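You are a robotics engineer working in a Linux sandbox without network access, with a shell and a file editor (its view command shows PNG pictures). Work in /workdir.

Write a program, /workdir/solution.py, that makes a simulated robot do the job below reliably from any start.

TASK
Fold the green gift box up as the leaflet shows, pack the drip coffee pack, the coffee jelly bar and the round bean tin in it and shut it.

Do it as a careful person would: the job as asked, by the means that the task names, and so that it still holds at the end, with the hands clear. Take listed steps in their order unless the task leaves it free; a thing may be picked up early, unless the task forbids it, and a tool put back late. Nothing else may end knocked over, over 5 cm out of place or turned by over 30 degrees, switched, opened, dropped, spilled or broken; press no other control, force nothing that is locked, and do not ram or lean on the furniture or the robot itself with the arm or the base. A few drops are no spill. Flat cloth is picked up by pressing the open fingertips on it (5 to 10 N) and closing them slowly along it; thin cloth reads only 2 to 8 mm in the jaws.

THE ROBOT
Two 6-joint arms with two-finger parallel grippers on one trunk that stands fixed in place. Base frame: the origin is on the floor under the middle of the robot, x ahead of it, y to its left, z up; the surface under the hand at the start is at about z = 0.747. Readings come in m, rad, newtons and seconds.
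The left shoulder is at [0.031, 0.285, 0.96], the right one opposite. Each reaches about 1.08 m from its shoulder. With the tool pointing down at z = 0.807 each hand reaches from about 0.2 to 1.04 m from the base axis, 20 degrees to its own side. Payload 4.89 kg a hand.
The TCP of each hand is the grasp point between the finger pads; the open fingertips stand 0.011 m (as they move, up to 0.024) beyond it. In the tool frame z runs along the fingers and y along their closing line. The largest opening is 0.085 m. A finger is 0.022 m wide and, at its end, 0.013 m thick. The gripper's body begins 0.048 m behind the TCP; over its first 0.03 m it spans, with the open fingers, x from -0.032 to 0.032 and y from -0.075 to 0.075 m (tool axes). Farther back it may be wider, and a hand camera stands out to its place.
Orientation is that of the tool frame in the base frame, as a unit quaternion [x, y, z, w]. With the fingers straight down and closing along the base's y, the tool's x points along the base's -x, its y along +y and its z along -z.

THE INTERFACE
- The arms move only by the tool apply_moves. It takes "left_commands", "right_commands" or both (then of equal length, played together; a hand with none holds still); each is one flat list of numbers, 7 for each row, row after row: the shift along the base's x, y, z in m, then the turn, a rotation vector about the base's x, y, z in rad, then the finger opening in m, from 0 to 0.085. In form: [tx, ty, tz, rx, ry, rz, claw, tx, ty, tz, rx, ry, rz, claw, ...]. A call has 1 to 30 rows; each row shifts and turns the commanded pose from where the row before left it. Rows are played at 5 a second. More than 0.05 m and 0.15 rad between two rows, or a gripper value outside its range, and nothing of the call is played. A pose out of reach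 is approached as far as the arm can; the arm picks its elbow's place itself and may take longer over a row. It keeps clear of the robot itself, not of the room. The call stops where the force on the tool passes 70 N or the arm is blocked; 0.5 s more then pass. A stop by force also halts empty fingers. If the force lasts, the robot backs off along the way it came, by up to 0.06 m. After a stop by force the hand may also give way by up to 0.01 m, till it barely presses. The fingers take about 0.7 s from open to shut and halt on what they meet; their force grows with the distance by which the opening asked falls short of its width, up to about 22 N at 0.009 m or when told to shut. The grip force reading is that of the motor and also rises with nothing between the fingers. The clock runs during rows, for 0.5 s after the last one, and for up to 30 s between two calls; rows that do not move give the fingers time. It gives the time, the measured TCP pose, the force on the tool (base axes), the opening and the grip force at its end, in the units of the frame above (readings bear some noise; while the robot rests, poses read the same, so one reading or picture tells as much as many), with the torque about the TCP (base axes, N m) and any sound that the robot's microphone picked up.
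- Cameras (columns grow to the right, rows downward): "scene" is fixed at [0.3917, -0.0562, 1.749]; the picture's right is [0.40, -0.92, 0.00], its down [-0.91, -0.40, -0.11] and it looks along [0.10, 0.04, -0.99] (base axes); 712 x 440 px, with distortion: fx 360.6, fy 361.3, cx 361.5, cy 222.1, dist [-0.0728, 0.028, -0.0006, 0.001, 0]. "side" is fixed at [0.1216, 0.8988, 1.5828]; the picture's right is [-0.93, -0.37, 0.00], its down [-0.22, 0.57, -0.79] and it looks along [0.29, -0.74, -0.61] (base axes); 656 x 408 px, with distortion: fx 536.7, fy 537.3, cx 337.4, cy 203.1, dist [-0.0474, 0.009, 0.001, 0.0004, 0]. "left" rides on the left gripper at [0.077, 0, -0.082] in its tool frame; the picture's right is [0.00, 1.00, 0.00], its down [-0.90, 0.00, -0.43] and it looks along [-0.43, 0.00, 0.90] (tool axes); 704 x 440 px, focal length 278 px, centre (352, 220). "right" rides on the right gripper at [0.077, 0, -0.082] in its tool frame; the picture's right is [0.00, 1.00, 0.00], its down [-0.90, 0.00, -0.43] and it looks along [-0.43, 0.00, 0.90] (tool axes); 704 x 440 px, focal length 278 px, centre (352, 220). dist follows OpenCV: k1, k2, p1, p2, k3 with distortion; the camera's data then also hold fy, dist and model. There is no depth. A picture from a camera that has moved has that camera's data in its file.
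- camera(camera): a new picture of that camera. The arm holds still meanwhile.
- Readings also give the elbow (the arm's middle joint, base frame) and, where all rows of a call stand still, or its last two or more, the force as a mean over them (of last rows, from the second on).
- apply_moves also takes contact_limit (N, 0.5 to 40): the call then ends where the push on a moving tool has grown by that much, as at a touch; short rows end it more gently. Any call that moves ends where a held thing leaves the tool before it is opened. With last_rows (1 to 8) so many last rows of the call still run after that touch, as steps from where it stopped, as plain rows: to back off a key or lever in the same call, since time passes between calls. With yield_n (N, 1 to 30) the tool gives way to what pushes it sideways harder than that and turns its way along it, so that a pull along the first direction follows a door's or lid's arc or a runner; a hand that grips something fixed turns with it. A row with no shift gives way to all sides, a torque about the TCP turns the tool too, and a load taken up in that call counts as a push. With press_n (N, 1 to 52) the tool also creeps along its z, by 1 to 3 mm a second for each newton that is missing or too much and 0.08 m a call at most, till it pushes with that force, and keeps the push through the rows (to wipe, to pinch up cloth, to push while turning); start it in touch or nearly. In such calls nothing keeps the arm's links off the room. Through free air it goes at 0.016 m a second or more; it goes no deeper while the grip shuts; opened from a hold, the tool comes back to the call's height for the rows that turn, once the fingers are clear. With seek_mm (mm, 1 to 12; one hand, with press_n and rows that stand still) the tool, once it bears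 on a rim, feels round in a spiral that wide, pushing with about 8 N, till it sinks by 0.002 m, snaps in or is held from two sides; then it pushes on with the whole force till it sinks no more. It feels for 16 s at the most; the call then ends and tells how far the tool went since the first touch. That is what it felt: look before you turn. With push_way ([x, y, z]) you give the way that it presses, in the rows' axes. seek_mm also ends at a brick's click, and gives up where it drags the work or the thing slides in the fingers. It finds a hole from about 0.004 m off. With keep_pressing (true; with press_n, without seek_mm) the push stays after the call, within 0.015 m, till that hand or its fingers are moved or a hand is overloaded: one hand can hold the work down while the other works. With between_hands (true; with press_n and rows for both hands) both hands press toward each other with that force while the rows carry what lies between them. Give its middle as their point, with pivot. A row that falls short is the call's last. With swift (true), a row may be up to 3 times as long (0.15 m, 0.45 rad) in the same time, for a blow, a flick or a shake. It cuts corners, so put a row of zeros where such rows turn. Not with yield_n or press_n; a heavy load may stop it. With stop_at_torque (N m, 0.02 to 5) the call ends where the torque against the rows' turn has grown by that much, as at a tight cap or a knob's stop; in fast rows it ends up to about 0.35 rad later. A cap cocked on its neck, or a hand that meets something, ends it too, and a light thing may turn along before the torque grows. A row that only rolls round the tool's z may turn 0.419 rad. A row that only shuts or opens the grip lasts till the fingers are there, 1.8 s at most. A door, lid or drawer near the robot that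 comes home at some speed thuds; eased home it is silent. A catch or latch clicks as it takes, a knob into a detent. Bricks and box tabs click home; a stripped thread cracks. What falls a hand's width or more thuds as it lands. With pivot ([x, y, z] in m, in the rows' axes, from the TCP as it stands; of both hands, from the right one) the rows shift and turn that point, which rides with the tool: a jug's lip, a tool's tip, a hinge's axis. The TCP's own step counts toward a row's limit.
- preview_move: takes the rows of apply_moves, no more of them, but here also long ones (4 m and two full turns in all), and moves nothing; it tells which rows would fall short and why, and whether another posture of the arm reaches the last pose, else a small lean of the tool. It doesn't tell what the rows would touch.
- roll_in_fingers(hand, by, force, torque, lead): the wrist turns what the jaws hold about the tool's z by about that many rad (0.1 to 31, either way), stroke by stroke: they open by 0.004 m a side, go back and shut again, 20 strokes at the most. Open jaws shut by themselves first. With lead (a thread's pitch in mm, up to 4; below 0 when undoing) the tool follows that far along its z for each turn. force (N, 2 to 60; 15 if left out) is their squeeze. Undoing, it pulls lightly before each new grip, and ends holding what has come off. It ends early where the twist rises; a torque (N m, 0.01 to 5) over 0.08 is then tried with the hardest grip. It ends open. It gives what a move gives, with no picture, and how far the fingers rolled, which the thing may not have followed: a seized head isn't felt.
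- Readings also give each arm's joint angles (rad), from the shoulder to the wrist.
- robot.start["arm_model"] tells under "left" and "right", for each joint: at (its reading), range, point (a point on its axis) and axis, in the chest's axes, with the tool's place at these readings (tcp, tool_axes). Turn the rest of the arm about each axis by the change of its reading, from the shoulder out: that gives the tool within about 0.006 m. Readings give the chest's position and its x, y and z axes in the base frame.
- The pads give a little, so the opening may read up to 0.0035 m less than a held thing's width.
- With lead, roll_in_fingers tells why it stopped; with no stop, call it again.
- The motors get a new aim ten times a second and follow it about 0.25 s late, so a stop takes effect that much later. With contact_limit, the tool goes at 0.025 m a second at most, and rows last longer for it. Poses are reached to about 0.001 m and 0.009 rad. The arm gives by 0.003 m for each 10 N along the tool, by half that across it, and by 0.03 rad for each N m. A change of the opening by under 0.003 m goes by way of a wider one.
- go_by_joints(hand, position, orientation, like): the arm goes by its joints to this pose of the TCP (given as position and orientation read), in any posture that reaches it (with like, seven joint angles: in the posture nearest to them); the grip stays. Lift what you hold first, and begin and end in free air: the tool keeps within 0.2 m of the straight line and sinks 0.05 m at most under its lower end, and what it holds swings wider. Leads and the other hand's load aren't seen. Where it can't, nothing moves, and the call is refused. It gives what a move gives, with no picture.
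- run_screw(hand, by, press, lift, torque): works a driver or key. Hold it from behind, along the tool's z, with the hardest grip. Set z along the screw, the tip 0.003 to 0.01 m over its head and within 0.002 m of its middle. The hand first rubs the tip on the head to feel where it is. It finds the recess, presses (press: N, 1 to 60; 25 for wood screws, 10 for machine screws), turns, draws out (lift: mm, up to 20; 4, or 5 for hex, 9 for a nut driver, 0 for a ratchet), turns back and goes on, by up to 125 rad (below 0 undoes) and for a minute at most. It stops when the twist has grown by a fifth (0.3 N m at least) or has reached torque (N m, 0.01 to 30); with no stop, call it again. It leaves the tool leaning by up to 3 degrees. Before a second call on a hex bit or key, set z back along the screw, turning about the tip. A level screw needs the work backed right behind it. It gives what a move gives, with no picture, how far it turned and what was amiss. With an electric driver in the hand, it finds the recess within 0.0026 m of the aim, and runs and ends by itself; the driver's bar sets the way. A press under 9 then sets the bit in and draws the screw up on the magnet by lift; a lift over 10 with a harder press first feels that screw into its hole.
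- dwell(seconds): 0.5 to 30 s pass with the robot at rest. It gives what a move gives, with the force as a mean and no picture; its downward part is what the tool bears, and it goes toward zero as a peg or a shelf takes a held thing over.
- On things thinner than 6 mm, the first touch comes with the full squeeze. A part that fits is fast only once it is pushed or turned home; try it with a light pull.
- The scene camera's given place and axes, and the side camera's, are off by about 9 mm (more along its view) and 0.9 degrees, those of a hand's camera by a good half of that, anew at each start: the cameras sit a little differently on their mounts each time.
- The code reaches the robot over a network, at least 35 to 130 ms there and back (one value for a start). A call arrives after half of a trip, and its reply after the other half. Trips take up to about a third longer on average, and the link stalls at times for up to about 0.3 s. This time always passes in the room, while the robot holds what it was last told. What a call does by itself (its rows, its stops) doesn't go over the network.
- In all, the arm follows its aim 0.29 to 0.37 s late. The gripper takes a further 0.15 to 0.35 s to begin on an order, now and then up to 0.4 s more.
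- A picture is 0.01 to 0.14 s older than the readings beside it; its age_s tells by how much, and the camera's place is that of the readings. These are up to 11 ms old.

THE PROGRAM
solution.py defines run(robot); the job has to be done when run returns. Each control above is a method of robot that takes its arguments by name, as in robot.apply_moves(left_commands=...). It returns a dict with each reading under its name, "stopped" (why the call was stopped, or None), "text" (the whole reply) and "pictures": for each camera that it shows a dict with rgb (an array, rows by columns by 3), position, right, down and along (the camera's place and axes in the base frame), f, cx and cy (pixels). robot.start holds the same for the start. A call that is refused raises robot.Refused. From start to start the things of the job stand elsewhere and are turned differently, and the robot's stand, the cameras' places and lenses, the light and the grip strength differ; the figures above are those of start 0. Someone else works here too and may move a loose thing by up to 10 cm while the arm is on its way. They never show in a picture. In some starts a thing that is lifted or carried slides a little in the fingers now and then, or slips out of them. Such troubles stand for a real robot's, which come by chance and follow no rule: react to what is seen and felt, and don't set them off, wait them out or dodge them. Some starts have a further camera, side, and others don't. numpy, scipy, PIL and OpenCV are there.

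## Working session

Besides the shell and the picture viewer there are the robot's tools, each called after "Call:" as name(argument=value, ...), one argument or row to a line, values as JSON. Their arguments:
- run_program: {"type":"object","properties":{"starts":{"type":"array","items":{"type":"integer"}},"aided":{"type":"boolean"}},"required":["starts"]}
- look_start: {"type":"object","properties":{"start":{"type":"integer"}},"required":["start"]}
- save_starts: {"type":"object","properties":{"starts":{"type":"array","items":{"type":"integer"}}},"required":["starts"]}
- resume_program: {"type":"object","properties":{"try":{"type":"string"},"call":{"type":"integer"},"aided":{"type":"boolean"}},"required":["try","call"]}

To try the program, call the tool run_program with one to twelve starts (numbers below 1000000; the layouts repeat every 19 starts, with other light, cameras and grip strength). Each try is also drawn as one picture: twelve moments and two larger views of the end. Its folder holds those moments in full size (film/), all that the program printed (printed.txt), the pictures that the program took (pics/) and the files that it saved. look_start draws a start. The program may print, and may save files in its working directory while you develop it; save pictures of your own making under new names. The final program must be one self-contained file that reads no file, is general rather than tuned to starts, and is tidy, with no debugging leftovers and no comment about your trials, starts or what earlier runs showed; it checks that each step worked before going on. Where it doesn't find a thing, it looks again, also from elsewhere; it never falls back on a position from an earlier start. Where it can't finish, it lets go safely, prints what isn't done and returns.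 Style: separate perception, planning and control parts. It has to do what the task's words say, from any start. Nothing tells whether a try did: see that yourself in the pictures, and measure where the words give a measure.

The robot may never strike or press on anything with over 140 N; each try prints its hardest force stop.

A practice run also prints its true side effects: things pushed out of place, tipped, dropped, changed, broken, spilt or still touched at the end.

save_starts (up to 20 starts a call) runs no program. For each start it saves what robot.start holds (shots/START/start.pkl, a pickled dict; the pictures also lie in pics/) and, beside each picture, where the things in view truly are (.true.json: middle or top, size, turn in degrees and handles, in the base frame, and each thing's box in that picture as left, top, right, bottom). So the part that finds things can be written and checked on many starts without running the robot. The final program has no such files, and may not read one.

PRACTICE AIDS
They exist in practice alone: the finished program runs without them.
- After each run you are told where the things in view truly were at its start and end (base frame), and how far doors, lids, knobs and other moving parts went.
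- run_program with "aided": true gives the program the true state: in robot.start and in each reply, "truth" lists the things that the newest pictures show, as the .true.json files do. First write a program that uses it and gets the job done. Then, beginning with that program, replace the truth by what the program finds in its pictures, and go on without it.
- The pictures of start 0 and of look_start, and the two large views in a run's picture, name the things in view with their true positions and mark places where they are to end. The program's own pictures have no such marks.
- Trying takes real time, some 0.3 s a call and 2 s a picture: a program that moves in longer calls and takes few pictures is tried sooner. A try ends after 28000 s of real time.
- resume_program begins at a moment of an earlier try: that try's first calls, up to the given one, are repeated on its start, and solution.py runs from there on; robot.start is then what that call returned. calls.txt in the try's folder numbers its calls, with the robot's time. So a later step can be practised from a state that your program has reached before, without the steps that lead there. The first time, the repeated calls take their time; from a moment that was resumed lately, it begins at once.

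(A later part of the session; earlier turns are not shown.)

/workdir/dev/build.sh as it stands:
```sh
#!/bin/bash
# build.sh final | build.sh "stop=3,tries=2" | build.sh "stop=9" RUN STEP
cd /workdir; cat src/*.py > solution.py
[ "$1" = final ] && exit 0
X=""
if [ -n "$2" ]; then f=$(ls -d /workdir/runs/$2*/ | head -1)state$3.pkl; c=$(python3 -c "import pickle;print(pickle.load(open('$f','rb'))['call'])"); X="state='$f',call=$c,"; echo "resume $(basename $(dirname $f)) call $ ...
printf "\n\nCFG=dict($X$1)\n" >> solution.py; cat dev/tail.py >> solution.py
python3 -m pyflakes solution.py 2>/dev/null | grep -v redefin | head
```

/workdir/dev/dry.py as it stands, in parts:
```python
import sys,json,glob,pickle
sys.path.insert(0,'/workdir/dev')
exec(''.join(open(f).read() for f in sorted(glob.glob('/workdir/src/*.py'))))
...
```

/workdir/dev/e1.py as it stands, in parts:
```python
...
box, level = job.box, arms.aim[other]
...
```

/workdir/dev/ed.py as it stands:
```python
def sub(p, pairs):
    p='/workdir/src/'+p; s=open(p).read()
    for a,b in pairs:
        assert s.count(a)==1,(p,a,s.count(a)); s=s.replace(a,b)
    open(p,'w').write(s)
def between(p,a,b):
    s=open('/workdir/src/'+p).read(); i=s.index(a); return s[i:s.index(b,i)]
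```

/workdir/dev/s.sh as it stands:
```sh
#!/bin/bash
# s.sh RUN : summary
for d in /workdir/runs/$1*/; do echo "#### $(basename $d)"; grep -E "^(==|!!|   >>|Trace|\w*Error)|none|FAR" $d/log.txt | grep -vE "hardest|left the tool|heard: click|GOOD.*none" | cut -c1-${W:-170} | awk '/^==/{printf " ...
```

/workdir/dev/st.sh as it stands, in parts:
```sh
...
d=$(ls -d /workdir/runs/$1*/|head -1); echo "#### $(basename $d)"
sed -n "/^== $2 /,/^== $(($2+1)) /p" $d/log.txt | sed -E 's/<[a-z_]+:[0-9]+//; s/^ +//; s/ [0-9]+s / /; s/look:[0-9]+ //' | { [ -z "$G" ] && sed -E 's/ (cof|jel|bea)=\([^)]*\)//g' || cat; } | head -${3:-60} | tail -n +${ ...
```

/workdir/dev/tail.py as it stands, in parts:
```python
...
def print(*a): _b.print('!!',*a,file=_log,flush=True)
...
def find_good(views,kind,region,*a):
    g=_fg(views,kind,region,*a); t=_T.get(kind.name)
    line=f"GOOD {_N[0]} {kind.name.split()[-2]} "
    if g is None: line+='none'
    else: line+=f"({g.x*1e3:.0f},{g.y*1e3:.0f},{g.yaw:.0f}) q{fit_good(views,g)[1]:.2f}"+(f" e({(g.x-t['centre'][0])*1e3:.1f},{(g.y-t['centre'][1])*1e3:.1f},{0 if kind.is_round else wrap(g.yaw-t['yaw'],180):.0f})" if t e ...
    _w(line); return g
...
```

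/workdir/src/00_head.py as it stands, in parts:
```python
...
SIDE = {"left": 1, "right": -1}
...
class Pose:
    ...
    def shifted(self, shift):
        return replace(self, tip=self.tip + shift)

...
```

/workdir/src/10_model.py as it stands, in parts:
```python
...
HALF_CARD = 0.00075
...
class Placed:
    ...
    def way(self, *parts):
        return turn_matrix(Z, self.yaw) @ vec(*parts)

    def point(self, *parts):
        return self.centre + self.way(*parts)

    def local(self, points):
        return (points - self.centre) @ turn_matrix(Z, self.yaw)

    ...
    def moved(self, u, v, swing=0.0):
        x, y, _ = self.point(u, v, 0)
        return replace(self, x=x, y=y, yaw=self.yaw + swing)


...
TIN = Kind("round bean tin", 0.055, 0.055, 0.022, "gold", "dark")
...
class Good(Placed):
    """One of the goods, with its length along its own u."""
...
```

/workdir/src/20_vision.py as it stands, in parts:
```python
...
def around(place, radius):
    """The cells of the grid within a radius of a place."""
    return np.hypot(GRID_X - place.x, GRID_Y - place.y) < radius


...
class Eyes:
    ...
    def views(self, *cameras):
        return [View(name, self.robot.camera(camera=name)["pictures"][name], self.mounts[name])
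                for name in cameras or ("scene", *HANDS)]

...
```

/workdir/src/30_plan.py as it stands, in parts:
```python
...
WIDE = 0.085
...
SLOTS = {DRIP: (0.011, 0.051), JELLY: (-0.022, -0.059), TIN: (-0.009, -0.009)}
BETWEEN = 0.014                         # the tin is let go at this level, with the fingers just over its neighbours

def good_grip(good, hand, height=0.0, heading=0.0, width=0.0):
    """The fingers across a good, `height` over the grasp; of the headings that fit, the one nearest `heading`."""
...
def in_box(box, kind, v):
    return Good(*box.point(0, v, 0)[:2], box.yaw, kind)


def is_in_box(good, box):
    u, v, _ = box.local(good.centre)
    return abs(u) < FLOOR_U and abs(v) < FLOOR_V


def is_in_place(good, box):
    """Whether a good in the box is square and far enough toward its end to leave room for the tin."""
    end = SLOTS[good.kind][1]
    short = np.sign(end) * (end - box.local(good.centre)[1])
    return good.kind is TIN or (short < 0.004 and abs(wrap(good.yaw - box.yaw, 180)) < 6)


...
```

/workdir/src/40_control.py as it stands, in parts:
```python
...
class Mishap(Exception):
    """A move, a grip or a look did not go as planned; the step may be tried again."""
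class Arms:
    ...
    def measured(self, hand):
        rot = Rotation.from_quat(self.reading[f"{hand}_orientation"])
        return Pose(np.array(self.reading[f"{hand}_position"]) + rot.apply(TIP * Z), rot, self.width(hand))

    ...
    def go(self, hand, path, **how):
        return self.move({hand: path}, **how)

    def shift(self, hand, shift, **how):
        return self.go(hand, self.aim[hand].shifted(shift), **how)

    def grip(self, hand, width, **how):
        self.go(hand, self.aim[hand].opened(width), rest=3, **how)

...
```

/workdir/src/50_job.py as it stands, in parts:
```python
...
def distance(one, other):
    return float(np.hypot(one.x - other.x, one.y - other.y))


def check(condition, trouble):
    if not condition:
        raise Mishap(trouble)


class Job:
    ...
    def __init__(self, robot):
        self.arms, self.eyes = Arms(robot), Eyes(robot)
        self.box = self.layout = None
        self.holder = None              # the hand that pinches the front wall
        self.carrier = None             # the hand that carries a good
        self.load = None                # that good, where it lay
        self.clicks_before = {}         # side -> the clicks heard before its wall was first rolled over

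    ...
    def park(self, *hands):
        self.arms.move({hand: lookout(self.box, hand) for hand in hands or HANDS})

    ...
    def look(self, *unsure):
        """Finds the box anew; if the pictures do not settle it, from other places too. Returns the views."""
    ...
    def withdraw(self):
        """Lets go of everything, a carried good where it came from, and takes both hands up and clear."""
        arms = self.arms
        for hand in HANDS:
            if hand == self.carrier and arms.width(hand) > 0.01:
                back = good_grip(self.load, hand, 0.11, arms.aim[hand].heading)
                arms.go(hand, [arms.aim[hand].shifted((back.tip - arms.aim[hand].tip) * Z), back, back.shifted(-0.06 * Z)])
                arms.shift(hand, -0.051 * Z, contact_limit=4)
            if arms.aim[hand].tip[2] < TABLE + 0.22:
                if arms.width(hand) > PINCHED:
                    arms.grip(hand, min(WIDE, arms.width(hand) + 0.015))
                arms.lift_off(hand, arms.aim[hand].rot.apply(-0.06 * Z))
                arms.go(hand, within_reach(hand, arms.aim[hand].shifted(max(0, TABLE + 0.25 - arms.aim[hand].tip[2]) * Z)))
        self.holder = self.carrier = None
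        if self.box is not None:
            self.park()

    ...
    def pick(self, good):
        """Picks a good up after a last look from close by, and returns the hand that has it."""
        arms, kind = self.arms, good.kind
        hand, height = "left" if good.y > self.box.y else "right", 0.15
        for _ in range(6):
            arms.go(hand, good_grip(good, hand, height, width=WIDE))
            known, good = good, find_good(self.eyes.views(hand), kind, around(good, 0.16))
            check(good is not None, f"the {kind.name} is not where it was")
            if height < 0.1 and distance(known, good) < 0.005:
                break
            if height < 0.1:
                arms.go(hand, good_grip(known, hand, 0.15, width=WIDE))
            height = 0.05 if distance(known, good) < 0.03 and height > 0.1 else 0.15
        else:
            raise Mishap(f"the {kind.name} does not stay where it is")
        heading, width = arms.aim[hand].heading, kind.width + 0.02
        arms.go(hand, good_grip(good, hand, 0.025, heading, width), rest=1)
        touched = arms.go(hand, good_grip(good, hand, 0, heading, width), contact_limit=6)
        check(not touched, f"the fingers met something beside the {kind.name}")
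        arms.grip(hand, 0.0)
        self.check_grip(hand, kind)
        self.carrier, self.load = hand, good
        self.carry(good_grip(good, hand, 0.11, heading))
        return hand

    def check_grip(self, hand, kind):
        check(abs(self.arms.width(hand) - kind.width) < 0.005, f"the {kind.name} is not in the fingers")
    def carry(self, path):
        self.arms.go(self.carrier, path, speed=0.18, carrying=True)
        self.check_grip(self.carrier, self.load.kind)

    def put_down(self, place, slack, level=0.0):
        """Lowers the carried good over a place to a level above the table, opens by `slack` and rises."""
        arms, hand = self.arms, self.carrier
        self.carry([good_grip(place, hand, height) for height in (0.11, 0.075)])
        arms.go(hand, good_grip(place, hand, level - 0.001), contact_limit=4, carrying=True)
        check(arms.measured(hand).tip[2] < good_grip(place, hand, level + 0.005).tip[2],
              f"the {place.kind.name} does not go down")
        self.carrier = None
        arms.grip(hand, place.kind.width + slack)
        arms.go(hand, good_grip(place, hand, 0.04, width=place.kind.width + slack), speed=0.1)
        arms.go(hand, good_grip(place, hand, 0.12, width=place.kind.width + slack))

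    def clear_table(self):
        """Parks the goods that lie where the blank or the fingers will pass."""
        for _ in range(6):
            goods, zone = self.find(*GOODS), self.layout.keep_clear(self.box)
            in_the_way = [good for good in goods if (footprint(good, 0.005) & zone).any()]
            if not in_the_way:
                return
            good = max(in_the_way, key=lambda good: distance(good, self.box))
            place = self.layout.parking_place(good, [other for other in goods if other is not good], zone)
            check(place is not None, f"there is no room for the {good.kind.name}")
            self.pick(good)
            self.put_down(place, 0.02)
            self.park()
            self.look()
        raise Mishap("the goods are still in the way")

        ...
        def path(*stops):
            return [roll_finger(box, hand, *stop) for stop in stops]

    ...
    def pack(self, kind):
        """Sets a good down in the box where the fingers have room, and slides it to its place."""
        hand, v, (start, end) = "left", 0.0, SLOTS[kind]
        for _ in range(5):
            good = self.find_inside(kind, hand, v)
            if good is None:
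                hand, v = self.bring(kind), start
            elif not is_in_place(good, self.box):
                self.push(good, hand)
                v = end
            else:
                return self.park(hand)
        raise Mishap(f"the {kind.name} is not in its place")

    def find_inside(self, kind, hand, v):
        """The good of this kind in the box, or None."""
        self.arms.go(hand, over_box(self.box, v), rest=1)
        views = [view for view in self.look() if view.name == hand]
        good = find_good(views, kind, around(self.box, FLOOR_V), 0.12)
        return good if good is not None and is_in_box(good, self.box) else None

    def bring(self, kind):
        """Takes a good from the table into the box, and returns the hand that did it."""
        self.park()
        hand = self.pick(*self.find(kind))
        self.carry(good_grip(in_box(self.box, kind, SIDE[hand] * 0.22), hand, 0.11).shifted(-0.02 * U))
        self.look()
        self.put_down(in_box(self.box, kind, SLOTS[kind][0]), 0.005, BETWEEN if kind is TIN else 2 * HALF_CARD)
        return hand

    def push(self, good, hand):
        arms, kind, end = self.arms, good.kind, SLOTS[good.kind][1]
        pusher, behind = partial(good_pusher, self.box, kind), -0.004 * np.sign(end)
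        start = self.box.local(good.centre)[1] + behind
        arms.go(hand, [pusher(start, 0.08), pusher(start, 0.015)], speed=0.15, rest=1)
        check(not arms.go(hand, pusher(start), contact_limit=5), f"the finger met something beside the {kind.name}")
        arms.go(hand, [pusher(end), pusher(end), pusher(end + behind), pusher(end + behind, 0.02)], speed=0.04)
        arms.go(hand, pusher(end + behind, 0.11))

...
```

Call:
run_program(
  starts=[33,24,21],
  aided=true,
)

```text
start 33: the program ran to its end; ended at 1124 s after 940 calls; force stops 0; side effects: none; picture: runs/054_start33/film.png
truly, at the start (base frame, m): green gift box middle [0.748, -0.01, 0.748], turned -36.0 degrees; drip coffee pack middle [0.669, 0.207, 0.758], turned 22.0 degrees; green gift box inside top [0.75, -0.007, 0.749], turned -36.0 degrees; coffee jelly bar middle [0.822, 0.326, 0.757], turned -119.0 degrees; round bean tin middle [0.707, -0.296, 0.758], turned -104.0 degrees; green gift box front wall middle [0.696, -0.081, 0.748], turned to 0.0 degrees (shut 90.0, open 0.0); green gift box left lid wing middle [0.765, 0.194, 0.748], turned to 0.0 degrees (shut 90.0, open 0.0); green gift box right front ear middle [0.788, -0.147, 0.748], turned to -0.0 degrees (shut 90.0, open 0.0); green gift box left back ear middle [0.707, 0.126, 0.748], turned to 0.0 degrees (shut 90.0, open 0.0); green gift box left inner wall middle [0.593, 0.102, 0.748], turned to -0.0 degrees (shut 90.0, open 0.0); green gift box left front ear middle [0.605, -0.013, 0.748], turned to -0.0 degrees (shut 90.0, open 0.0); green gift box left wall top middle [0.621, 0.082, 0.748], turned to -0.0 degrees (shut 90.0, open 0.0); green gift box left outer wall middle [0.648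, 0.062, 0.748], turned to -0.0 degrees (shut 90.0, open 0.0); green gift box lid middle [0.851, 0.131, 0.748], turned to -0.0 degrees (shut 90.0, open 0.0); green gift box right outer wall middle [0.847, -0.083, 0.748], turned to -0.0 degrees (shut 90.0, open 0.0); green gift box tuck flap middle [0.9, 0.198, 0.748], turned to -0.0 degrees (shut 90.0, open 0.0)
truly, at the end (base frame, m): green gift box middle [0.653, 0.07, 0.748], turned -91.0 degrees; drip coffee pack middle [0.653, 0.123, 0.76], turned -1.0 degrees; green gift box inside top [0.657, 0.07, 0.749], turned -91.0 degrees; coffee jelly bar middle [0.65, 0.012, 0.759], turned 178.0 degrees; round bean tin middle [0.653, 0.061, 0.76], turned -104.0 degrees; green gift box left wall top middle [0.654, 0.159, 0.812], turned to 88.1 degrees (shut 90.0, open 0.0); green gift box right wall top middle [0.652, -0.019, 0.812], turned to 88.4 degrees (shut 90.0, open 0.0); green gift box left lid wing middle [0.656, 0.153, 0.787], turned to 89.1 degrees (shut 90.0, open 0.0); green gift box right lid wing middle [0.653, -0.013, 0.787], turned to 89.1 degrees (shut 90.0, open 0.0); green gift box left outer wall middle [0.654, 0.161, 0.78], turned to 89.6 degrees (shut 90.0, open 0.0); green gift box right outer wall middle [0.652, -0.021, 0.78], turned to 89.6 degrees (shut 90.0, open 0.0); green gift box left inner wall middle [0.654, 0.156, 0.781], turned to 91.2 degrees (shut 90.0, open 0.0); green gift box right inner wall middle [0.652, -0.016, 0.781], turned to 90.9 degrees (shut 90.0, open 0.0); green gift box left front ear middle [0.623, 0.159, 0.779], turned to 89.5 degrees (shut 90.0, open 0.0); green gift box right back ear middle [0.683, -0.019, 0.779], turned to 89.5 degrees (shut 90.0, open 0.0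); green gift box left back ear middle [0.686, 0.158, 0.779], turned to 89.5 degrees (shut 90.0, open 0.0)
truly, parts that move: green gift box front wall turns from 90 (shut) to 0 (open) degrees: 0 at the start, -27.4 to 136 on the way, 88.7 at the end; green gift box left lid wing turns from 90 (shut) to 0 (open) degrees: 0 at the start, 0 to 95.9 on the way, 89.1 at the end; green gift box right front ear turns from 90 (shut) to 0 (open) degrees: -0 at the start, -0.1 to 134.6 on the way, 89.5 at the end; green gift box left back ear turns from 90 (shut) to 0 (open) degrees: 0 at the start, -0.3 to 136.6 on the way, 89.5 at the end; green gift box left inner wall turns from 90 (shut) to 0 (open) degrees: -0 at the start, -0 to 97.1 on the way, 91.2 at the end; green gift box left front ear turns from 90 (shut) to 0 (open) degrees: -0 at the start, -0 to 138.2 on the way, 89.5 at the end; green gift box left wall top turns from 90 (shut) to 0 (open) degrees: -0 at the start, -0.2 to 99.5 on the way, 88.1 at the end; green gift box left outer wall turns from 90 (shut) to 0 (open) degrees: -0 at the start, -0 to 90.4 on the way, 89.6 at the end
END

start 24: the program ran to its end; ended at 1215 s after 1047 calls; force stops 0; side effects: none; picture: runs/054_start24/film.png
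truly, at the start (base frame, m): green gift box middle [0.719, 0.025, 0.748], turned 125.0 degrees; drip coffee pack middle [0.633, 0.453, 0.758], turned 66.0 degrees; green gift box inside top [0.715, 0.022, 0.749], turned 125.0 degrees; coffee jelly bar middle [0.96, 0.32, 0.757], turned -126.0 degrees; round bean tin middle [0.655, -0.379, 0.758], turned 170.0 degrees; green gift box left lid wing middle [0.637, -0.164, 0.748], turned to 0.0 degrees (shut 90.0, open 0.0); green gift box left back ear middle [0.714, -0.118, 0.748], turned to 0.0 degrees (shut 90.0, open 0.0); green gift box tuck flap middle [0.508, -0.125, 0.748], turned to -0.0 degrees (shut 90.0, open 0.0); green gift box lid middle [0.576, -0.077, 0.748], turned to -0.0 degrees (shut 90.0, open 0.0); green gift box back wall middle [0.647, -0.026, 0.748], turned to -0.0 degrees (shut 90.0, open 0.0); green gift box right front ear middle [0.724, 0.167, 0.748], turned to -0.0 degrees (shut 90.0, open 0.0); green gift box right inner wall middle [0.608, 0.18, 0.748], turned to 0.0 degrees (shut 90.0, open 0.0); green gift box right wall top middle [0.628, 0.153, 0.748], turned to 0.0 degrees (shut 90.0, open 0.0); green gift box left wall top middle [0.81, -0.104, 0.748], turned to 0.0 degrees (shut 90.0, open 0.0); green gift box left outer wall middle [0.79, -0.076, 0.748], turned to -0.0 degrees (shut 90.0, open 0.0); green gift box left inner wall middle [0.829, -0.131, 0.748], turned to 0.0 degrees (shut 90.0, open 0.0)
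truly, at the end (base frame, m): green gift box middle [0.646, 0.074, 0.748], turned -91.0 degrees; drip coffee pack middle [0.647, 0.126, 0.76], turned -1.0 degrees; green gift box inside top [0.65, 0.074, 0.749], turned -91.0 degrees; coffee jelly bar middle [0.644, 0.013, 0.759], turned -179.0 degrees; round bean tin middle [0.647, 0.065, 0.76], turned 170.0 degrees; green gift box left wall top middle [0.646, 0.163, 0.812], turned to 88.4 degrees (shut 90.0, open 0.0); green gift box right wall top middle [0.645, -0.015, 0.812], turned to 88.3 degrees (shut 90.0, open 0.0); green gift box left lid wing middle [0.648, 0.157, 0.788], turned to 89.0 degrees (shut 90.0, open 0.0); green gift box right lid wing middle [0.646, -0.009, 0.788], turned to 89.0 degrees (shut 90.0, open 0.0); green gift box right outer wall middle [0.645, -0.017, 0.78], turned to 89.6 degrees (shut 90.0, open 0.0); green gift box left outer wall middle [0.646, 0.165, 0.78], turned to 89.6 degrees (shut 90.0, open 0.0); green gift box right inner wall middle [0.645, -0.012, 0.781], turned to 91.1 degrees (shut 90.0, open 0.0); green gift box left inner wall middle [0.646, 0.16, 0.781], turned to 90.9 degrees (shut 90.0, open 0.0); green gift box right back ear middle [0.677, -0.015, 0.779], turned to 89.5 degrees (shut 90.0, open 0.0); green gift box left front ear middle [0.614, 0.163, 0.779], turned to 89.5 degrees (shut 90.0, open 0.0); green gift box left back ear middle [0.678, 0.162, 0.779], turned to 89.5 degrees (shut 90.0, open 0.0)
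truly, parts that move: green gift box left lid wing turns from 90 (shut) to 0 (open) degrees: 0 at the start, 0 to 99.7 on the way, 89 at the end; green gift box left back ear turns from 90 (shut) to 0 (open) degrees: 0 at the start, 0 to 139.1 on the way, 89.5 at the end; green gift box tuck flap turns from 90 (shut) to 0 (open) degrees: -0 at the start, -0 to 133.8 on the way, 88.6 at the end; green gift box lid turns from 90 (shut) to 0 (open) degrees: -0 at the start, -7.2 to 90.8 on the way, 90.8 at the end; green gift box back wall turns from 90 (shut) to 0 (open) degrees: -0 at the start, -0 to 128.2 on the way, 88.9 at the end; green gift box right front ear turns from 90 (shut) to 0 (open) degrees: -0 at the start, -0 to 135 on the way, 89.5 at the end; green gift box right inner wall turns from 90 (shut) to 0 (open) degrees: 0 at the start, 0 to 105.7 on the way, 91.1 at the end; green gift box right wall top turns from 90 (shut) to 0 (open) degrees: 0 at the start, -0.2 to 103.4 on the way, 88.3 at the end
END

start 21: the program ran to its end; ended at 1000 s after 900 calls; force stops 0; side effects: none; picture: runs/054_start21/film.png
truly, at the start (base frame, m): green gift box middle [0.577, 0.059, 0.748], turned -86.0 degrees; drip coffee pack middle [0.732, 0.291, 0.758], turned 34.0 degrees; green gift box inside top [0.581, 0.059, 0.749], turned -86.0 degrees; coffee jelly bar middle [0.576, 0.313, 0.758], turned 148.0 degrees; round bean tin middle [0.675, -0.263, 0.758], turned 147.0 degrees; green gift box left inner wall middle [0.562, 0.249, 0.748], turned to -0.0 degrees (shut 90.0, open 0.0); green gift box left wall top middle [0.565, 0.215, 0.748], turned to -0.0 degrees (shut 90.0, open 0.0); green gift box right inner wall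 middle [0.591, -0.132, 0.748], turned to -0.0 degrees (shut 90.0, open 0.0); green gift box right wall top middle [0.589, -0.098, 0.748], turned to -0.0 degrees (shut 90.0, open 0.0); green gift box left outer wall middle [0.567, 0.181, 0.748], turned to -0.0 degrees (shut 90.0, open 0.0); green gift box left front ear middle [0.482, 0.165, 0.748], turned to -0.0 degrees (shut 90.0, open 0.0); green gift box right outer wall middle [0.586, -0.064, 0.748], turned to -0.0 degrees (shut 90.0, open 0.0); green gift box right back ear middle [0.671, -0.048, 0.748], turned to 0.0 degrees (shut 90.0, open 0.0); green gift box left back ear middle [0.654, 0.178, 0.748], turned to 0.0 degrees (shut 90.0, open 0.0); green gift box right front ear middle [0.499, -0.061, 0.748], turned to -0.0 degrees (shut 90.0, open 0.0); green gift box right lid wing middle [0.76, -0.034, 0.748], turned to 0.0 degrees (shut 90.0, open 0.0)
truly, at the end (base frame, m): green gift box middle [0.583, 0.068, 0.748], turned -91.0 degrees; drip coffee pack middle [0.582, 0.119, 0.76], turned -1.0 degrees; green gift box inside top [0.587, 0.068, 0.749], turned -91.0 degrees; coffee jelly bar middle [0.581, 0.007, 0.759], turned 180.0 degrees; round bean tin middle [0.585, 0.057, 0.76], turned 146.0 degrees; green gift box left wall top middle [0.584, 0.157, 0.812], turned to 88.3 degrees (shut 90.0, open 0.0); green gift box right wall top middle [0.582, -0.021, 0.812], turned to 88.2 degrees (shut 90.0, open 0.0); green gift box left lid wing middle [0.585, 0.151, 0.788], turned to 89.0 degrees (shut 90.0, open 0.0); green gift box right lid wing middle [0.583, -0.015, 0.788], turned to 89.0 degrees (shut 90.0, open 0.0); green gift box left outer wall middle [0.584, 0.159, 0.78], turned to 89.6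 degrees (shut 90.0, open 0.0); green gift box right outer wall middle [0.582, -0.023, 0.78], turned to 89.6 degrees (shut 90.0, open 0.0); green gift box left inner wall middle [0.584, 0.154, 0.781], turned to 91.0 degrees (shut 90.0, open 0.0); green gift box right inner wall middle [0.582, -0.018, 0.781], turned to 91.2 degrees (shut 90.0, open 0.0); green gift box left front ear middle [0.552, 0.157, 0.779], turned to 89.5 degrees (shut 90.0, open 0.0); green gift box right front ear middle [0.55, -0.02, 0.779], turned to 89.5 degrees (shut 90.0, open 0.0); green gift box right back ear middle [0.613, -0.021, 0.779], turned to 89.5 degrees (shut 90.0, open 0.0)
truly, parts that move: green gift box left inner wall turns from 90 (shut) to 0 (open) degrees: -0 at the start, -0 to 95.6 on the way, 91 at the end; green gift box left wall top turns from 90 (shut) to 0 (open) degrees: -0 at the start, -0.4 to 102.2 on the way, 88.3 at the end; green gift box right inner wall turns from 90 (shut) to 0 (open) degrees: -0 at the start, -0 to 95.6 on the way, 91.2 at the end; green gift box right wall top turns from 90 (shut) to 0 (open) degrees: -0 at the start, -0.3 to 98.1 on the way, 88.2 at the end; green gift box left outer wall turns from 90 (shut) to 0 (open) degrees: -0 at the start, -0.5 to 91.8 on the way, 89.6 at the end; green gift box left front ear turns from 90 (shut) to 0 (open) degrees: -0 at the start, -0 to 136.2 on the way, 89.5 at the end; green gift box right outer wall turns from 90 (shut) to 0 (open) degrees: -0 at the start, -0.5 to 91.1 on the way, 89.6 at the end; green gift box right back ear turns from 90 (shut) to 0 (open) degrees: 0 at the start, -0.1 to 140.9 on the way, 89.5 at the end
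END
```

```bash
cd /workdir; dev/s.sh 054; cat > dev/peaks.py <<'E'
import sys,re,glob,collections
import numpy as np
src=None; out=collections.OrderedDict()
dirs=sorted(glob.glob(f'/workdir/runs/{sys.argv[1]}*/'))
for k,d in enumerate(dirs):
    step=0
    for l in open(d+'log.txt'):
        if l.startswith('== '): step=l.split()[1]
        m=re.match(r'\s+(\d+) \d+s (\S+) ',l)
        if not m: continue
        for h,f in re.findall(r'([LR])\[([-\d,]+)\]',l):
            f=np.array(eval(f)); e=out.setdefault((step,m[2].split('<')[0],h),[(0,None,None)]*len(dirs))
            if np.linalg.norm(f)>e[k][0]: e[k]=(np.linalg.norm(f),f.tolist(),m[1])
for key,e in out.items():
    if max(x[0] for x in e)>float(sys.argv[2]): print(*key,*[f'{x[1]}@{x[2]}'.replace(' ','') for x in e])
E
python3 dev/peaks.py 054 4.5
```

```text
#### 054_start21
0@0 1@15 2@47 3@113 4@149 5@232 6@290 7@358 8@394 9@454 10@528 11@594 12@594 13@661 14@727 15@774 16@871 end@900 
#### 054_start24
0@0 1@15 2@18 3@96 4@149 5@232 6@290 7@358 8@394 9@454 10@529 11@595 12@595 
!! Trouble: the drip coffee pack does not go down.
13@726 
!! Trouble: the fingers met something beside the coffee jelly bar.
14@830 
   >> heard: thud
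!! Trouble: the round bean tin is not in the fingers.
15@920 16@1018 end@1047 
#### 054_start33
0@0 1@15 2@82 3@148 4@189 5@272 6@330 7@398 8@434 9@494 10@567 11@634 12@634 13@699 14@767 15@814 16@911 end@940 
2 raise_front:1272 R [-4,-3,14]@74 [-2,-1,14]@71 None@None
2 raise_front:1278 L [0,-1,0]@77 [-4,0,7]@37 None@None
2 raise_front:1279 L [-9,-1,1]@64 [9,8,0]@39 None@None
3 hold_front:1148 R [2,-1,8]@128 None@None [-1,0,5]@159
4 hold_front:1148 R [-1,-1,10]@163 [1,0,6]@162 [-1,1,6]@202
4 fold_walls:1326 L [-5,0,16]@179 [-5,1,15]@179 [-4,0,16]@219
4 fold_walls:1328 R [-5,-2,0]@181 [4,2,0]@180 [-6,-3,2]@221
4 fold_walls:1334 R [-1,0,4]@207 [-2,1,7]@204 [-1,1,5]@244
4 fold_walls:1339 R [-1,-1,5]@212 [0,2,1]@211 [0,2,1]@253
6 fold_ears:1357 L [2,8,4]@339 [3,6,4]@339 [2,7,4]@379
9 square_walls:1398 R [1,1,2]@469 [1,0,4]@469 [1,-1,5]@509
9 square_walls:1400 R [1,-1,5]@471 [1,-2,5]@473 [2,-1,6]@511
9 square_walls:1401 R [0,-3,12]@473 [-1,-2,12]@474 [-1,-2,11]@513
9 roll_side:1425 L [1,0,3]@497 [0,-4,6]@502 [0,-4,8]@540
9 roll_side:1433 L [-1,0,9]@513 [-1,0,9]@514 [-1,1,8]@553
10 roll_side:1425 R [-1,1,7]@564 [0,1,10]@564 [-1,-3,9]@604
10 roll_side:1433 R [-2,0,10]@576 [-2,0,8]@577 [-1,-1,8]@616
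15 fold_wings:1525 R [0,0,2]@790 [-2,4,1]@940 [-1,-2,-1]@833
15 fold_wings:1529 R [-2,-1,7]@804 [1,-2,4]@952 [2,1,7]@843
15 fold_wings:1532 R [0,-2,1]@807 [-1,-3,0]@956 [-1,-3,4]@849
3 hold_front:1148 L None@None [-1,0,6]@108 None@None
2 raise_front:1272 L None@None None@None [-6,2,14]@109
2 raise_front:1278 R None@None None@None [-4,-1,9]@95
2 raise_front:1279 R None@None None@None [-9,-10,12]@96
```

```bash
cd /workdir; sed -n '/^== 12 /,/^== 15 /p' runs/054_start24/log.txt | grep -E "^==|!!|>>|GOOD|(cof|jel|bea)=|put_down|pick:12(1[5-9]|2)" | sed -E 's/<[a-z_]+:[0-9]+//; s/^ +//; s/ [0-9]+s / /' | cut -c1-130 | awk '/carry/{c++; if(c%3)next} {print}' | head -120
```

```text
== 12 pack the drip coffee pack call 595 real 1037s
GOOD 602 coffee none
GOOD 608 coffee (634,454,67) q0.97 e(0.7,0.5,1)
GOOD 614 coffee (633,454,66) q0.99 e(0.0,1.2,0)
GOOD 617 coffee (633,454,66) q0.97 e(0.3,1.4,-0)
618 pick:1216 L[0,0,0]w72.5 
619 pick:1217 L[0,0,0]w72.5 
620 pick:1219 L[0,0,0]w51.3 
621 pick:1219 L[-1,-1,0]w51.3 
624 carry:1229 L[0,0,0]w51.5 cof=(630,418,120,51,0)
627 carry:1229 L[0,-1,0]w51.5 cof=(623,310,119,8,0)
633 carry:1229 L[1,-1,-1]w51.5 cof=(637,153,116,1,0)
636 put_down:1236 L[1,0,-1]w51.5 cof=(646,83,13,1,0)
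!! Trouble: the drip coffee pack does not go down.
637 withdraw:1128 L[0,1,0]w51.5 cof=(646,84,81,1,0)
638 withdraw:1128 L[0,0,0]w51.5 cof=(644,124,116,8,0)
639 withdraw:1128 L[0,0,-1]w51.5 cof=(643,207,117,22,0)
640 withdraw:1128 L[0,1,-1]w51.5 cof=(641,290,115,37,0)
641 withdraw:1128 L[0,1,-2]w51.5 cof=(638,373,115,51,0)
642 withdraw:1128 L[0,0,-1]w51.5 cof=(635,455,112,66,0)
643 withdraw:1128 L[0,-1,0]w51.5 cof=(635,455,55,66,0)
644 withdraw:1129 L[0,0,0]w51.5 cof=(635,454,11,66,0)
GOOD 662 coffee none
GOOD 668 coffee (635,454,66) q0.98 e(0.3,-0.4,0)
GOOD 674 coffee (635,455,-114) q0.99 e(-0.3,0.8,0)
GOOD 677 coffee (635,455,66) q0.96 e(-0.5,1.2,0)
678 pick:1216 L[0,0,0]w72.1 
679 pick:1217 L[0,-1,0]w72.1 
680 pick:1219 L[0,0,2]w51.5 
681 pick:1219 L[0,1,3]w51.5 
682 carry:1229 L[0,0,0]w51.3 cof=(634,454,65,66,0)
685 carry:1229 L[-1,0,-1]w51.3 cof=(629,383,121,37,0)
688 carry:1229 L[1,1,-1]w51.3 cof=(622,292,121,0,0)
694 carry:1229 L[0,0,-1]w51.3 cof=(647,80,122,0,0)
696 put_down:1236 L[1,1,1]w51.3 cof=(648,82,13,0,0)
697 put_down:1240 L[1,0,0]w57.5 
698 put_down:1240 L[1,0,0]w57.5 
699 put_down:1241 L[0,0,0]w57.5 
700 put_down:1242 L[0,0,0]w57.5 
GOOD 705 coffee (649,81,0) q0.96 e(1.3,-1.0,0)
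711 push:1489 L[0,0,0]w0.2 cof=(648,92,13,1,0)
712 push:1489 L[0,0,-1]w0.2 cof=(648,108,13,0,0)
713 push:1489 L[0,0,0]w0.2 cof=(647,123,13,1,0)
GOOD 723 coffee (649,123,0) q0.83 e(1.7,-0.4,-1)
== 13 pack the coffee jelly bar call 726 real 1200s
GOOD 733 jelly none
GOOD 739 jelly (959,319,50) q0.82 e(-0.6,-0.7,-4)
GOOD 744 jelly (961,320,52) q0.90 e(1.1,0.3,-2)
GOOD 747 jelly (959,321,54) q0.91 e(-0.8,0.7,0)
748 pick:1216 L[-1,1,0]w51.8 jel=(939,272,10,-128,0)
749 pick:1217 L[-1,0,2]w52.5 
!! Trouble: the fingers met something beside the coffee jelly bar.
GOOD 766 jelly none
GOOD 772 jelly (941,271,50) q0.80 e(0.8,-0.7,-1)
GOOD 777 jelly (942,273,50) q0.91 e(1.9,1.1,-1)
GOOD 780 jelly (940,273,50) q0.91 e(0.5,1.3,-0)
781 pick:1216 L[0,0,-1]w52.1 
782 pick:1217 L[0,0,-1]w52.1 
783 pick:1219 L[0,-1,1]w31.6 
784 pick:1219 L[0,-1,-1]w31.6 
786 carry:1229 L[-1,1,0]w31.6 jel=(940,273,121,-129,2)
789 carry:1229 L[-1,0,-2]w31.6 jel=(727,286,120,-162,1)
795 carry:1229 L[1,0,0]w31.6 jel=(629,224,120,-179,0)
798 carry:1229 L[-1,-1,-2]w31.6 jel=(644,48,84,-179,0)
799 put_down:1236 L[0,0,0]w31.6 jel=(644,49,12,-179,0)
800 put_down:1240 L[0,0,0]w37.5 
801 put_down:1240 L[-1,0,-1]w37.5 
802 put_down:1241 L[0,1,0]w37.5 
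803 put_down:1242 L[1,0,0]w37.5 
GOOD 808 jelly (646,49,1) q0.96 e(2.3,-0.2,0)
814 push:1489 L[0,0,-1]w0.0 jel=(644,39,12,-179,0)
815 push:1489 L[1,1,0]w0.0 jel=(645,25,12,-179,0)
816 push:1489 L[0,1,0]w0.0 jel=(646,12,12,-178,0)
GOOD 826 jelly (646,11,2) q0.69 e(-0.0,-1.0,0)
== 14 pack the round bean tin call 830 real 1321s
GOOD 837 bean none
GOOD 843 bean (656,-377,-0) q0.54 e(1.0,2.0,0)
GOOD 847 bean (656,-378,6) q0.65 e(1.3,0.6,0)
GOOD 850 bean (655,-379,3) q0.71 e(-0.1,0.5,0)
851 pick:1216 R[0,0,0]w75.3 
852 pick:1217 R[0,0,0]w75.3 
853 pick:1219 R[0,0,0]w54.9 bea=(655,-377,11,170,0)
854 pick:1219 R[0,1,0]w54.9 
857 carry:1229 R[0,0,-1]w54.9 bea=(650,-314,120,170,0)
860 carry:1229 R[1,0,-1]w44.9 bea=(628,-150,12,170,1)
>> heard: thud
!! Trouble: the round bean tin is not in the fingers.
>> stopped in row 2 (right hand): the held thing left the tool; the commanded pose is now the measured one
GOOD 882 bean none
GOOD 888 bean (628,-150,-4) q0.86 e(-0.0,-0.4,0)
GOOD 891 bean (628,-149,-4) q0.64 e(0.0,0.6,0)
GOOD 894 bean (628,-149,1) q0.67 e(-0.0,0.9,0)
895 pick:1216 R[0,-1,0]w75.4 
896 pick:1217 R[0,1,0]w75.4 
897 pick:1219 R[0,0,-1]w54.6 
898 pick:1219 R[1,0,0]w54.6 
905 carry:1229 R[0,0,0]w54.6 bea=(635,-80,121,171,0)
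908 carry:1229 R[0,0,0]w54.6 bea=(647,63,87,171,0)
909 put_down:1236 R[0,1,-1]w54.6 bea=(648,62,24,171,0)
910 put_down:1240 R[0,0,0]w60.8 bea=(648,63,13,171,0)
911 put_down:1240 R[0,0,0]w60.8 
912 put_down:1241 R[0,0,0]w60.8 
913 put_down:1242 R[0,0,0]w60.8 
GOOD 917 bean (649,63,3) q0.64 e(1.5,-0.1,0)
== 15 fold the lid's wings and tuck flap call 920 real 1414s
```

```bash
cd /workdir; awk '$1>=330 && $1<=346' runs/054_start33/log.txt | cut -c1-120; awk '$1>=271 && $1<=286' runs/054_start33/log.txt | cut -c1-120
```

```text
  331 402s let_front_go:1161<hold_front:1143 L[0,0,0]w40.2 
  332 403s let_front_go:1161<hold_front:1143 L[1,-1,0]w40.2 
  333 405s let_front_go:1162<hold_front:1143 L[0,0,0]w40.2 
  334 406s let_front_go:1163<hold_front:1143 L[-1,0,0]w40.2 
  335 408s park:1086<let_front_go:1164 L[0,0,1]w85.4 
  336 409s park:1086<let_front_go:1164 L[1,1,-1]w85.4 
  337 410s park:1086<let_front_go:1164 L[1,-1,0]w85.4 
  338 411s park:1086<let_front_go:1164 L[0,0,-1]w85.4 
  339 412s park:1086<let_front_go:1164 L[0,0,0]w85.4 
  340 413s park:1086<let_front_go:1164 L[0,0,-1]w85.4 
  341 415s close_in:1114<hold_front:1145 R[0,-1,0]w39.4 
  342 416s close_in:1114<hold_front:1145 R[0,-1,0]w39.4 
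  343 418s close_in:1114<hold_front:1145 R[0,0,0]w39.4 
  344 419s close_in:1114<hold_front:1145 R[1,0,-1]w39.4 
  345 420s close_in:1114<hold_front:1145 R[0,0,0]w39.4 
  346 421s close_in:1114<hold_front:1145 R[0,1,0]w39.4 
  273 327s close_in:1114<hold_front:1145 L[1,0,0]w39.8 
  274 328s close_in:1114<hold_front:1145 L[0,0,1]w39.8 
  275 330s close_in:1114<hold_front:1145 L[-1,0,0]w39.8 
  276 331s close_in:1114<hold_front:1145 L[-1,0,0]w39.8 
  277 332s close_in:1114<hold_front:1145 L[0,0,0]w39.8 
  278 333s close_in:1114<hold_front:1145 L[0,0,0]w39.8 
  279 334s close_in:1114<hold_front:1145 L[-1,0,-1]w39.8 
  283 336s hold_front:1147<fold_ears:1351 L[0,0,0]w39.8 
  284 338s hold_front:1147<fold_ears:1351 L[0,0,-1]w39.8 
  285 339s hold_front:1148<fold_ears:1351 L[0,0,0]w2.1 
  286 341s hold_front:1148<fold_ears:1351 L[0,0,0]w2.1 x=648
```

```bash
cd /workdir; awk '$1>=334 && $1<=347' runs/054_start21/log.txt | cut -c1-120; awk '$1>=266 && $1<=273' runs/054_start21/log.txt | cut -c1-120; grep -h "fold_ears:13[56]" runs/050_start*/log.txt runs/046_start*/log.txt | grep -E "fold_ears:(1360|1351) " | grep -oE "[LR]\[[^]]*\]" | awk 'NR%2==0' | tr '\n' ' '
```

```text
  334 383s fold_ears:1357 L[0,0,0]w0.1 
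  335 384s fold_ears:1357 L[0,-1,0]w0.1 
  336 385s fold_ears:1357 L[0,1,0]w0.1 
  337 386s fold_ears:1357 L[0,-1,-1]w0.1 
  338 387s fold_ears:1357 L[0,0,0]w0.1 
  339 388s fold_ears:1357 L[2,8,4]w0.1 y=65 yaw=0
  340 390s fold_ears:1359 L[0,0,0]w0.1 y=68
  341 391s fold_ears:1359 L[1,0,1]w0.1 lbe=17 ba=79
  342 392s fold_ears:1359 L[0,1,0]w0.1 tilt=2 lbe=33 fr=82
  343 393s fold_ears:1359 L[0,0,1]w0.1 lbe=51 ba=76
  344 394s fold_ears:1359 L[-1,0,0]w0.1 lbe=70 ba=74
  345 395s fold_ears:1359 L[1,1,0]w0.1 lbe=89
  346 396s fold_ears:1359 L[0,1,0]w0.1 lbe=116 fr=79
  347 397s fold_ears:1359 L[0,0,0]w0.1 lbe=138 ba=70
  266 301s fold_ears:1357 R[0,0,0]w0.2 
  267 302s fold_ears:1357 R[0,0,0]w0.2 
  268 304s fold_ears:1357 R[-1,0,0]w0.2 
  269 305s fold_ears:1357 R[0,-1,0]w0.2 
  270 306s fold_ears:1357 R[0,0,0]w0.2 
  271 307s fold_ears:1357 R[0,0,0]w0.2 rbe=2 ba=60
  272 308s fold_ears:1359 R[0,0,0]w0.2 rbe=0 ba=70
  273 309s fold_ears:1359 R[1,0,1]w0.2 rbe=13 ba=75
R[3,-8,5] L[0,1,0] R[0,0,0] L[1,1,-1] R[0,0,0] L[2,7,4] R[0,1,0] L[1,1,0] R[0,0,0] L[0,1,0] R[0,0,1] L[0,0,-1] R[0,0,1] L[0,0,0] R[2,-6,3] L[0,0,0] R[0,-1,0] L[1,0,0] R[0,1,0] L[-1,-1,-1] R[0,0,0] L[0,0,0] R[1,0,0] L[0,0,1] R[1,0,0] L[1,1,0] R[0,1,0] L[0,0,0] R[1,-1,0] L[-1,0,0] R[0,1,0] L[0,0,0] 
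```

```bash
cd /workdir; python3 - <<'E'
import sys; sys.path.insert(0,'/workdir/dev')
from ed import *
sub('30_plan.py',[('''BETWEEN = 0.014 ''','''LOW, HIGH = 0.05, 0.11                  # how high a good is carried over the table, and over the box
BETWEEN = 0.014 '''),
('''def is_in_box(''','''def way_to_box(good, box, hand):
    """Carries a good low to the side of the box, round the open lid, and lifts it there."""
    u, v, _ = box.local(good.centre)
    aside = Good(*box.point(u, SIDE[hand] * max(0.22, SIDE[hand] * v), 0)[:2], good.yaw, good.kind)
    beside = in_box(box.moved(-0.02, 0), good.kind, SIDE[hand] * 0.22)
    return [good_grip(place, hand, height) for place, height in ((aside, LOW), (beside, LOW), (beside, HIGH))]


def is_in_box(''')])
sub('50_job.py',[
("back = good_grip(self.load, hand, 0.11, arms.aim[hand].heading)","back = good_grip(self.load, hand, HIGH, arms.aim[hand].heading)"),
("back, back.shifted(-0.06 * Z)])","back, back.shifted((LOW - HIGH) * Z)])"),
("arms.shift(hand, -0.051 * Z, contact_limit=4)","arms.shift(hand, -(LOW + 0.001) * Z, contact_limit=4)"),
("self.carry(good_grip(good, hand, 0.11, heading))","self.carry(good_grip(good, hand, LOW, heading))"),
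(between('50_job.py','        """Lowers the carried good over a place','        self.carrier = None\n        arms.grip'),
'''        """Lowers the carried good to a level above the table, opens by `slack` and rises. It may touch down
        early if it has slid in the fingers."""
        arms, hand = self.arms, self.carrier
        arms.go(hand, good_grip(place, hand, level - 0.001), contact_limit=4, carrying=True)
        check(arms.measured(hand).tip[2] < good_grip(place, hand, 0.03).tip[2], f"the {place.kind.name} does not go down")
'''),
('''            self.pick(good)
            self.put_down(place, 0.02)''','''            self.carry(good_grip(place, self.pick(good), LOW))
            self.put_down(place, 0.02)'''),
(between('50_job.py','        """Sets a good down in the box where','    def find_inside'),
'''        """Sets a good down in the box where the fingers have room, and slides it toward its place."""
        hand, v, (start, end), pushes = "left", 0.0, SLOTS[kind], 0
        for _ in range(5):
            good = self.find_inside(kind, hand, v)
            if good is None:
                hand, v = self.bring(kind), start
            elif pushes < 2 and not is_in_place(good, self.box):
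                self.push(good, hand)
                v, pushes = end, pushes + 1
            else:
                return self.park(hand)
        raise Mishap(f"the {kind.name} is not in the box")

'''),
(between('50_job.py','        self.carry(good_grip(in_box(self.box, kind, SIDE','        return hand\n\n    def push'),
'''        self.carry(way_to_box(self.load, self.box, hand))
        self.look()
        slot = in_box(self.box, kind, SLOTS[kind][0])
        self.carry([good_grip(slot, hand, height) for height in (HIGH, 0.075)])
        self.put_down(slot, 0.005, BETWEEN if kind is TIN else 2 * HALF_CARD)
'''),
(between('50_job.py','        check(not arms.go(hand, pusher(start), contact_limit=5)','        arms.go(hand, pusher(end + behind, 0.11))'),
'''        if arms.go(hand, pusher(start), contact_limit=5):
            arms.go(hand, pusher(start, HIGH))
            return
        arms.go(hand, [pusher(end), pusher(end), pusher(end + behind), pusher(end + behind, 0.02)], speed=0.04)
'''),
("pusher(end + behind, 0.11))","pusher(end + behind, HIGH))"),
])
E
python3 dev/dry.py 2>&1 | tail -19; cat dev/dry.py | head -50
```

```text
0 near 0.31 goal (0.42,0.07) moved [] {}
1 near 0.50 goal (0.59,0.07) moved [] {}
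2 near 0.45 goal (0.56,0.07) moved [] {}
3 near 0.51 goal (0.60,0.07) moved [] {}
4 near 0.44 goal (0.55,0.07) moved [] {}
5 near 0.55 goal (0.64,0.07) moved [] {'3': (np.float64(0.81), np.float64(1.9))}
6 near 0.55 goal (0.64,0.07) moved [] {}
7 near 0.55 goal (0.64,0.07) moved [] {}
8 near 0.49 goal (0.58,0.07) moved [] {}
9 near 0.55 goal (0.64,0.07) moved [] {}
10 near 0.55 goal (0.64,0.07) moved [] {}
11 near 0.40 goal (0.51,0.07) moved [] {}
12 near 0.50 goal (0.59,0.07) moved [] {}
13 near 0.54 goal (0.63,0.07) moved [] {}
14 near 0.54 goal (0.63,0.07) moved [] {}
15 near 0.41 goal (0.52,0.07) moved [] {}
16 near 0.45 goal (0.56,0.07) moved [] {}
17 near 0.46 goal (0.56,0.07) moved [] {}
18 near 0.40 goal (0.51,0.07) moved [] {}
import sys,json,glob,pickle
sys.path.insert(0,'/workdir/dev')
exec(''.join(open(f).read() for f in sorted(glob.glob('/workdir/src/*.py'))))
from reach import reach
from PIL import Image
class Fake:
    Refused=KeyError
    def __init__(s,st): s.start=st; s.r={k:v for k,v in st.items() if k!='pictures'}; s.r['text']=''; s.worst={}; s.tag=''
    def apply_moves(s,**k):
        for h in HANDS:
            c=k.get(h+'_commands')
            if c is None: continue
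            p=np.array(s.r[h+'_position']); q=Rotation.from_quat(s.r[h+'_orientation'])
            for row in np.reshape(c,(-1,7)):
                assert np.linalg.norm(row[:3])<=0.05 and np.linalg.norm(row[3:6])<=0.15 and 0<=row[6]<=0.085,(s.tag,row)
                p=p+row[:3]; q=Rotation.from_rotvec(row[3:6])*q; d,j5,j6=reach(h,p,q)
                w=s.worst.setdefault(s.tag,[0,0]); w[0]=max(w[0],d); w[1]=max(w[1],abs(j6))
            s.r[h+'_position']=p.tolist(); s.r[h+'_orientation']=q.as_quat().tolist(); s.r[h+'_width']=max(row[6],0.002)
        s.r['stopped']=None; return dict(s.r)
    def dwell(s,**k): return dict(s.r)
    def go_by_joints(s,**k): return dict(s.r)
check=lambda *a:None
Job.look=lambda s,*a:[]
Eyes.views=lambda s,*a:[]
ims=[]; _fg=find_good
for n in map(int,sys.argv[1:]) if len(sys.argv)>1 else range(19):
    T={t['name']:t for f in glob.glob(f'/workdir/shots/{n}/pics/*.true.json') for t in json.load(open(f))['things']}
    st=pickle.load(open(f'/workdir/shots/{n}/start.pkl','rb')); rb=Fake(st); job=Job(rb); views=job.eyes.first_views()
    t=T['green gift box']; blank=Box(*t['centre'][:2],wrap(t['yaw']+90)); G={k:Good(*T[k.name]['centre'][:2],T[k.name]['yaw'],k) for k in GOODS}; G0=dict(G)
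    Eyes.calibrate=lambda s,v:blank; tab=globals().get('_ft',find_table); _ft=tab; table=tab(views,blank); find_table=lambda v,b:table
    find_good=lambda v,k,r,*a:G[k]; fit_good=lambda v,g:(g,1)
    pd=globals().get('_pd',Job.put_down); _pd=pd
    def put(s,place,*a): G[place.kind]=place; pd(s,place,*a)
    pu=globals().get('_pu',Job.push); _pu=pu
    def push(s,good,hand): pu(s,good,hand); G[good.kind]=in_box(s.box,good.kind,SLOTS[good.kind][1])
    Job.push=push
    Job.put_down=put
    for i,(what,action,folds) in enumerate(job.steps()):
        rb.tag=f'{i}'; action()
        if i==1:
            L=job.layout; goal=L.folding_place(blank); im=np.dstack([table*120]*3).astype(np.uint8); im[L.keep_clear(blank)]+=np.uint8([0,0,90]); im[footprint(blank,0)]=(0,120,0); im[footprint(goal,0)]|=np.uint8([0,128,0])
            for k in GOODS: im[footprint(G0[k],0)]=(255,160,0); im[footprint(G[k],0)]=(255,0,0)
            ims.append(Image.fromarray(im[::-1,::-1][20:210,20:300]))
    print(n,f'near {L.near:.2f} goal ({goal.x:.2f},{goal.y:.2f}) moved',[k.name[:4] for k in GOODS if k in G and False],{k:(round(w[0],3),round(w[1],2)) for k,w in rb.worst.items() if w[0]>0.805 or w[1]>2.7})
from mont import mont
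mont(ims,'/workdir/dev/m.png',5,1.0)
```

```bash
cd /workdir; python3 - <<'E'
import sys; sys.path.insert(0,'/workdir/dev')
from ed import *
sub('30_plan.py',[(between('30_plan.py','def way_to_box','def is_in_box('),'''def way_to_box(grip, hand, box, kind):
    """From the pose `grip`, carries a good low round the open lid to the side of the box, and lifts it there."""
    s, aside = SIDE[hand], 0.22
    beside = in_box(box.moved(-0.02, 0), kind, s * aside)
    return [grip.shifted(box.way(0, s * max(0, aside - s * box.local(grip.tip)[1]), 0)),
            *[good_grip(beside, hand, height) for height in (LOW, HIGH)]]


''')])
sub('50_job.py',[("way_to_box(self.load, self.box, hand)","way_to_box(self.arms.aim[hand], hand, self.box, kind)"),
(between('50_job.py','        hand, height = "left" if good.y','        touched = arms.go'),
'''        hand, height, heading = "left" if good.y > self.box.y else "right", 0.15, 0.0
        for _ in range(6):
            arms.go(hand, good_grip(good, hand, height, heading, WIDE))
            heading = arms.aim[hand].heading
            known, good = good, find_good(self.eyes.views(hand), kind, around(good, 0.16))
            check(good is not None, f"the {kind.name} is not where it was")
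            if height < 0.1 and distance(known, good) < 0.005:
                break
            if height < 0.1:
                arms.go(hand, good_grip(known, hand, 0.15, heading, WIDE))
            height = 0.05 if distance(known, good) < 0.03 and height > 0.1 else 0.15
        else:
            raise Mishap(f"the {kind.name} does not stay where it is")
        width = kind.width + 0.02
        arms.go(hand, good_grip(good, hand, 0.025, heading, width), rest=1)
''')])
E
python3 dev/dry.py 2>&1 | grep -v "{}$"; cp -r src dev/src_055; dev/build.sh "tries=4"
```

```text
5 near 0.55 goal (0.64,0.07) moved [] {'3': (np.float64(0.81), np.float64(1.9))}
```

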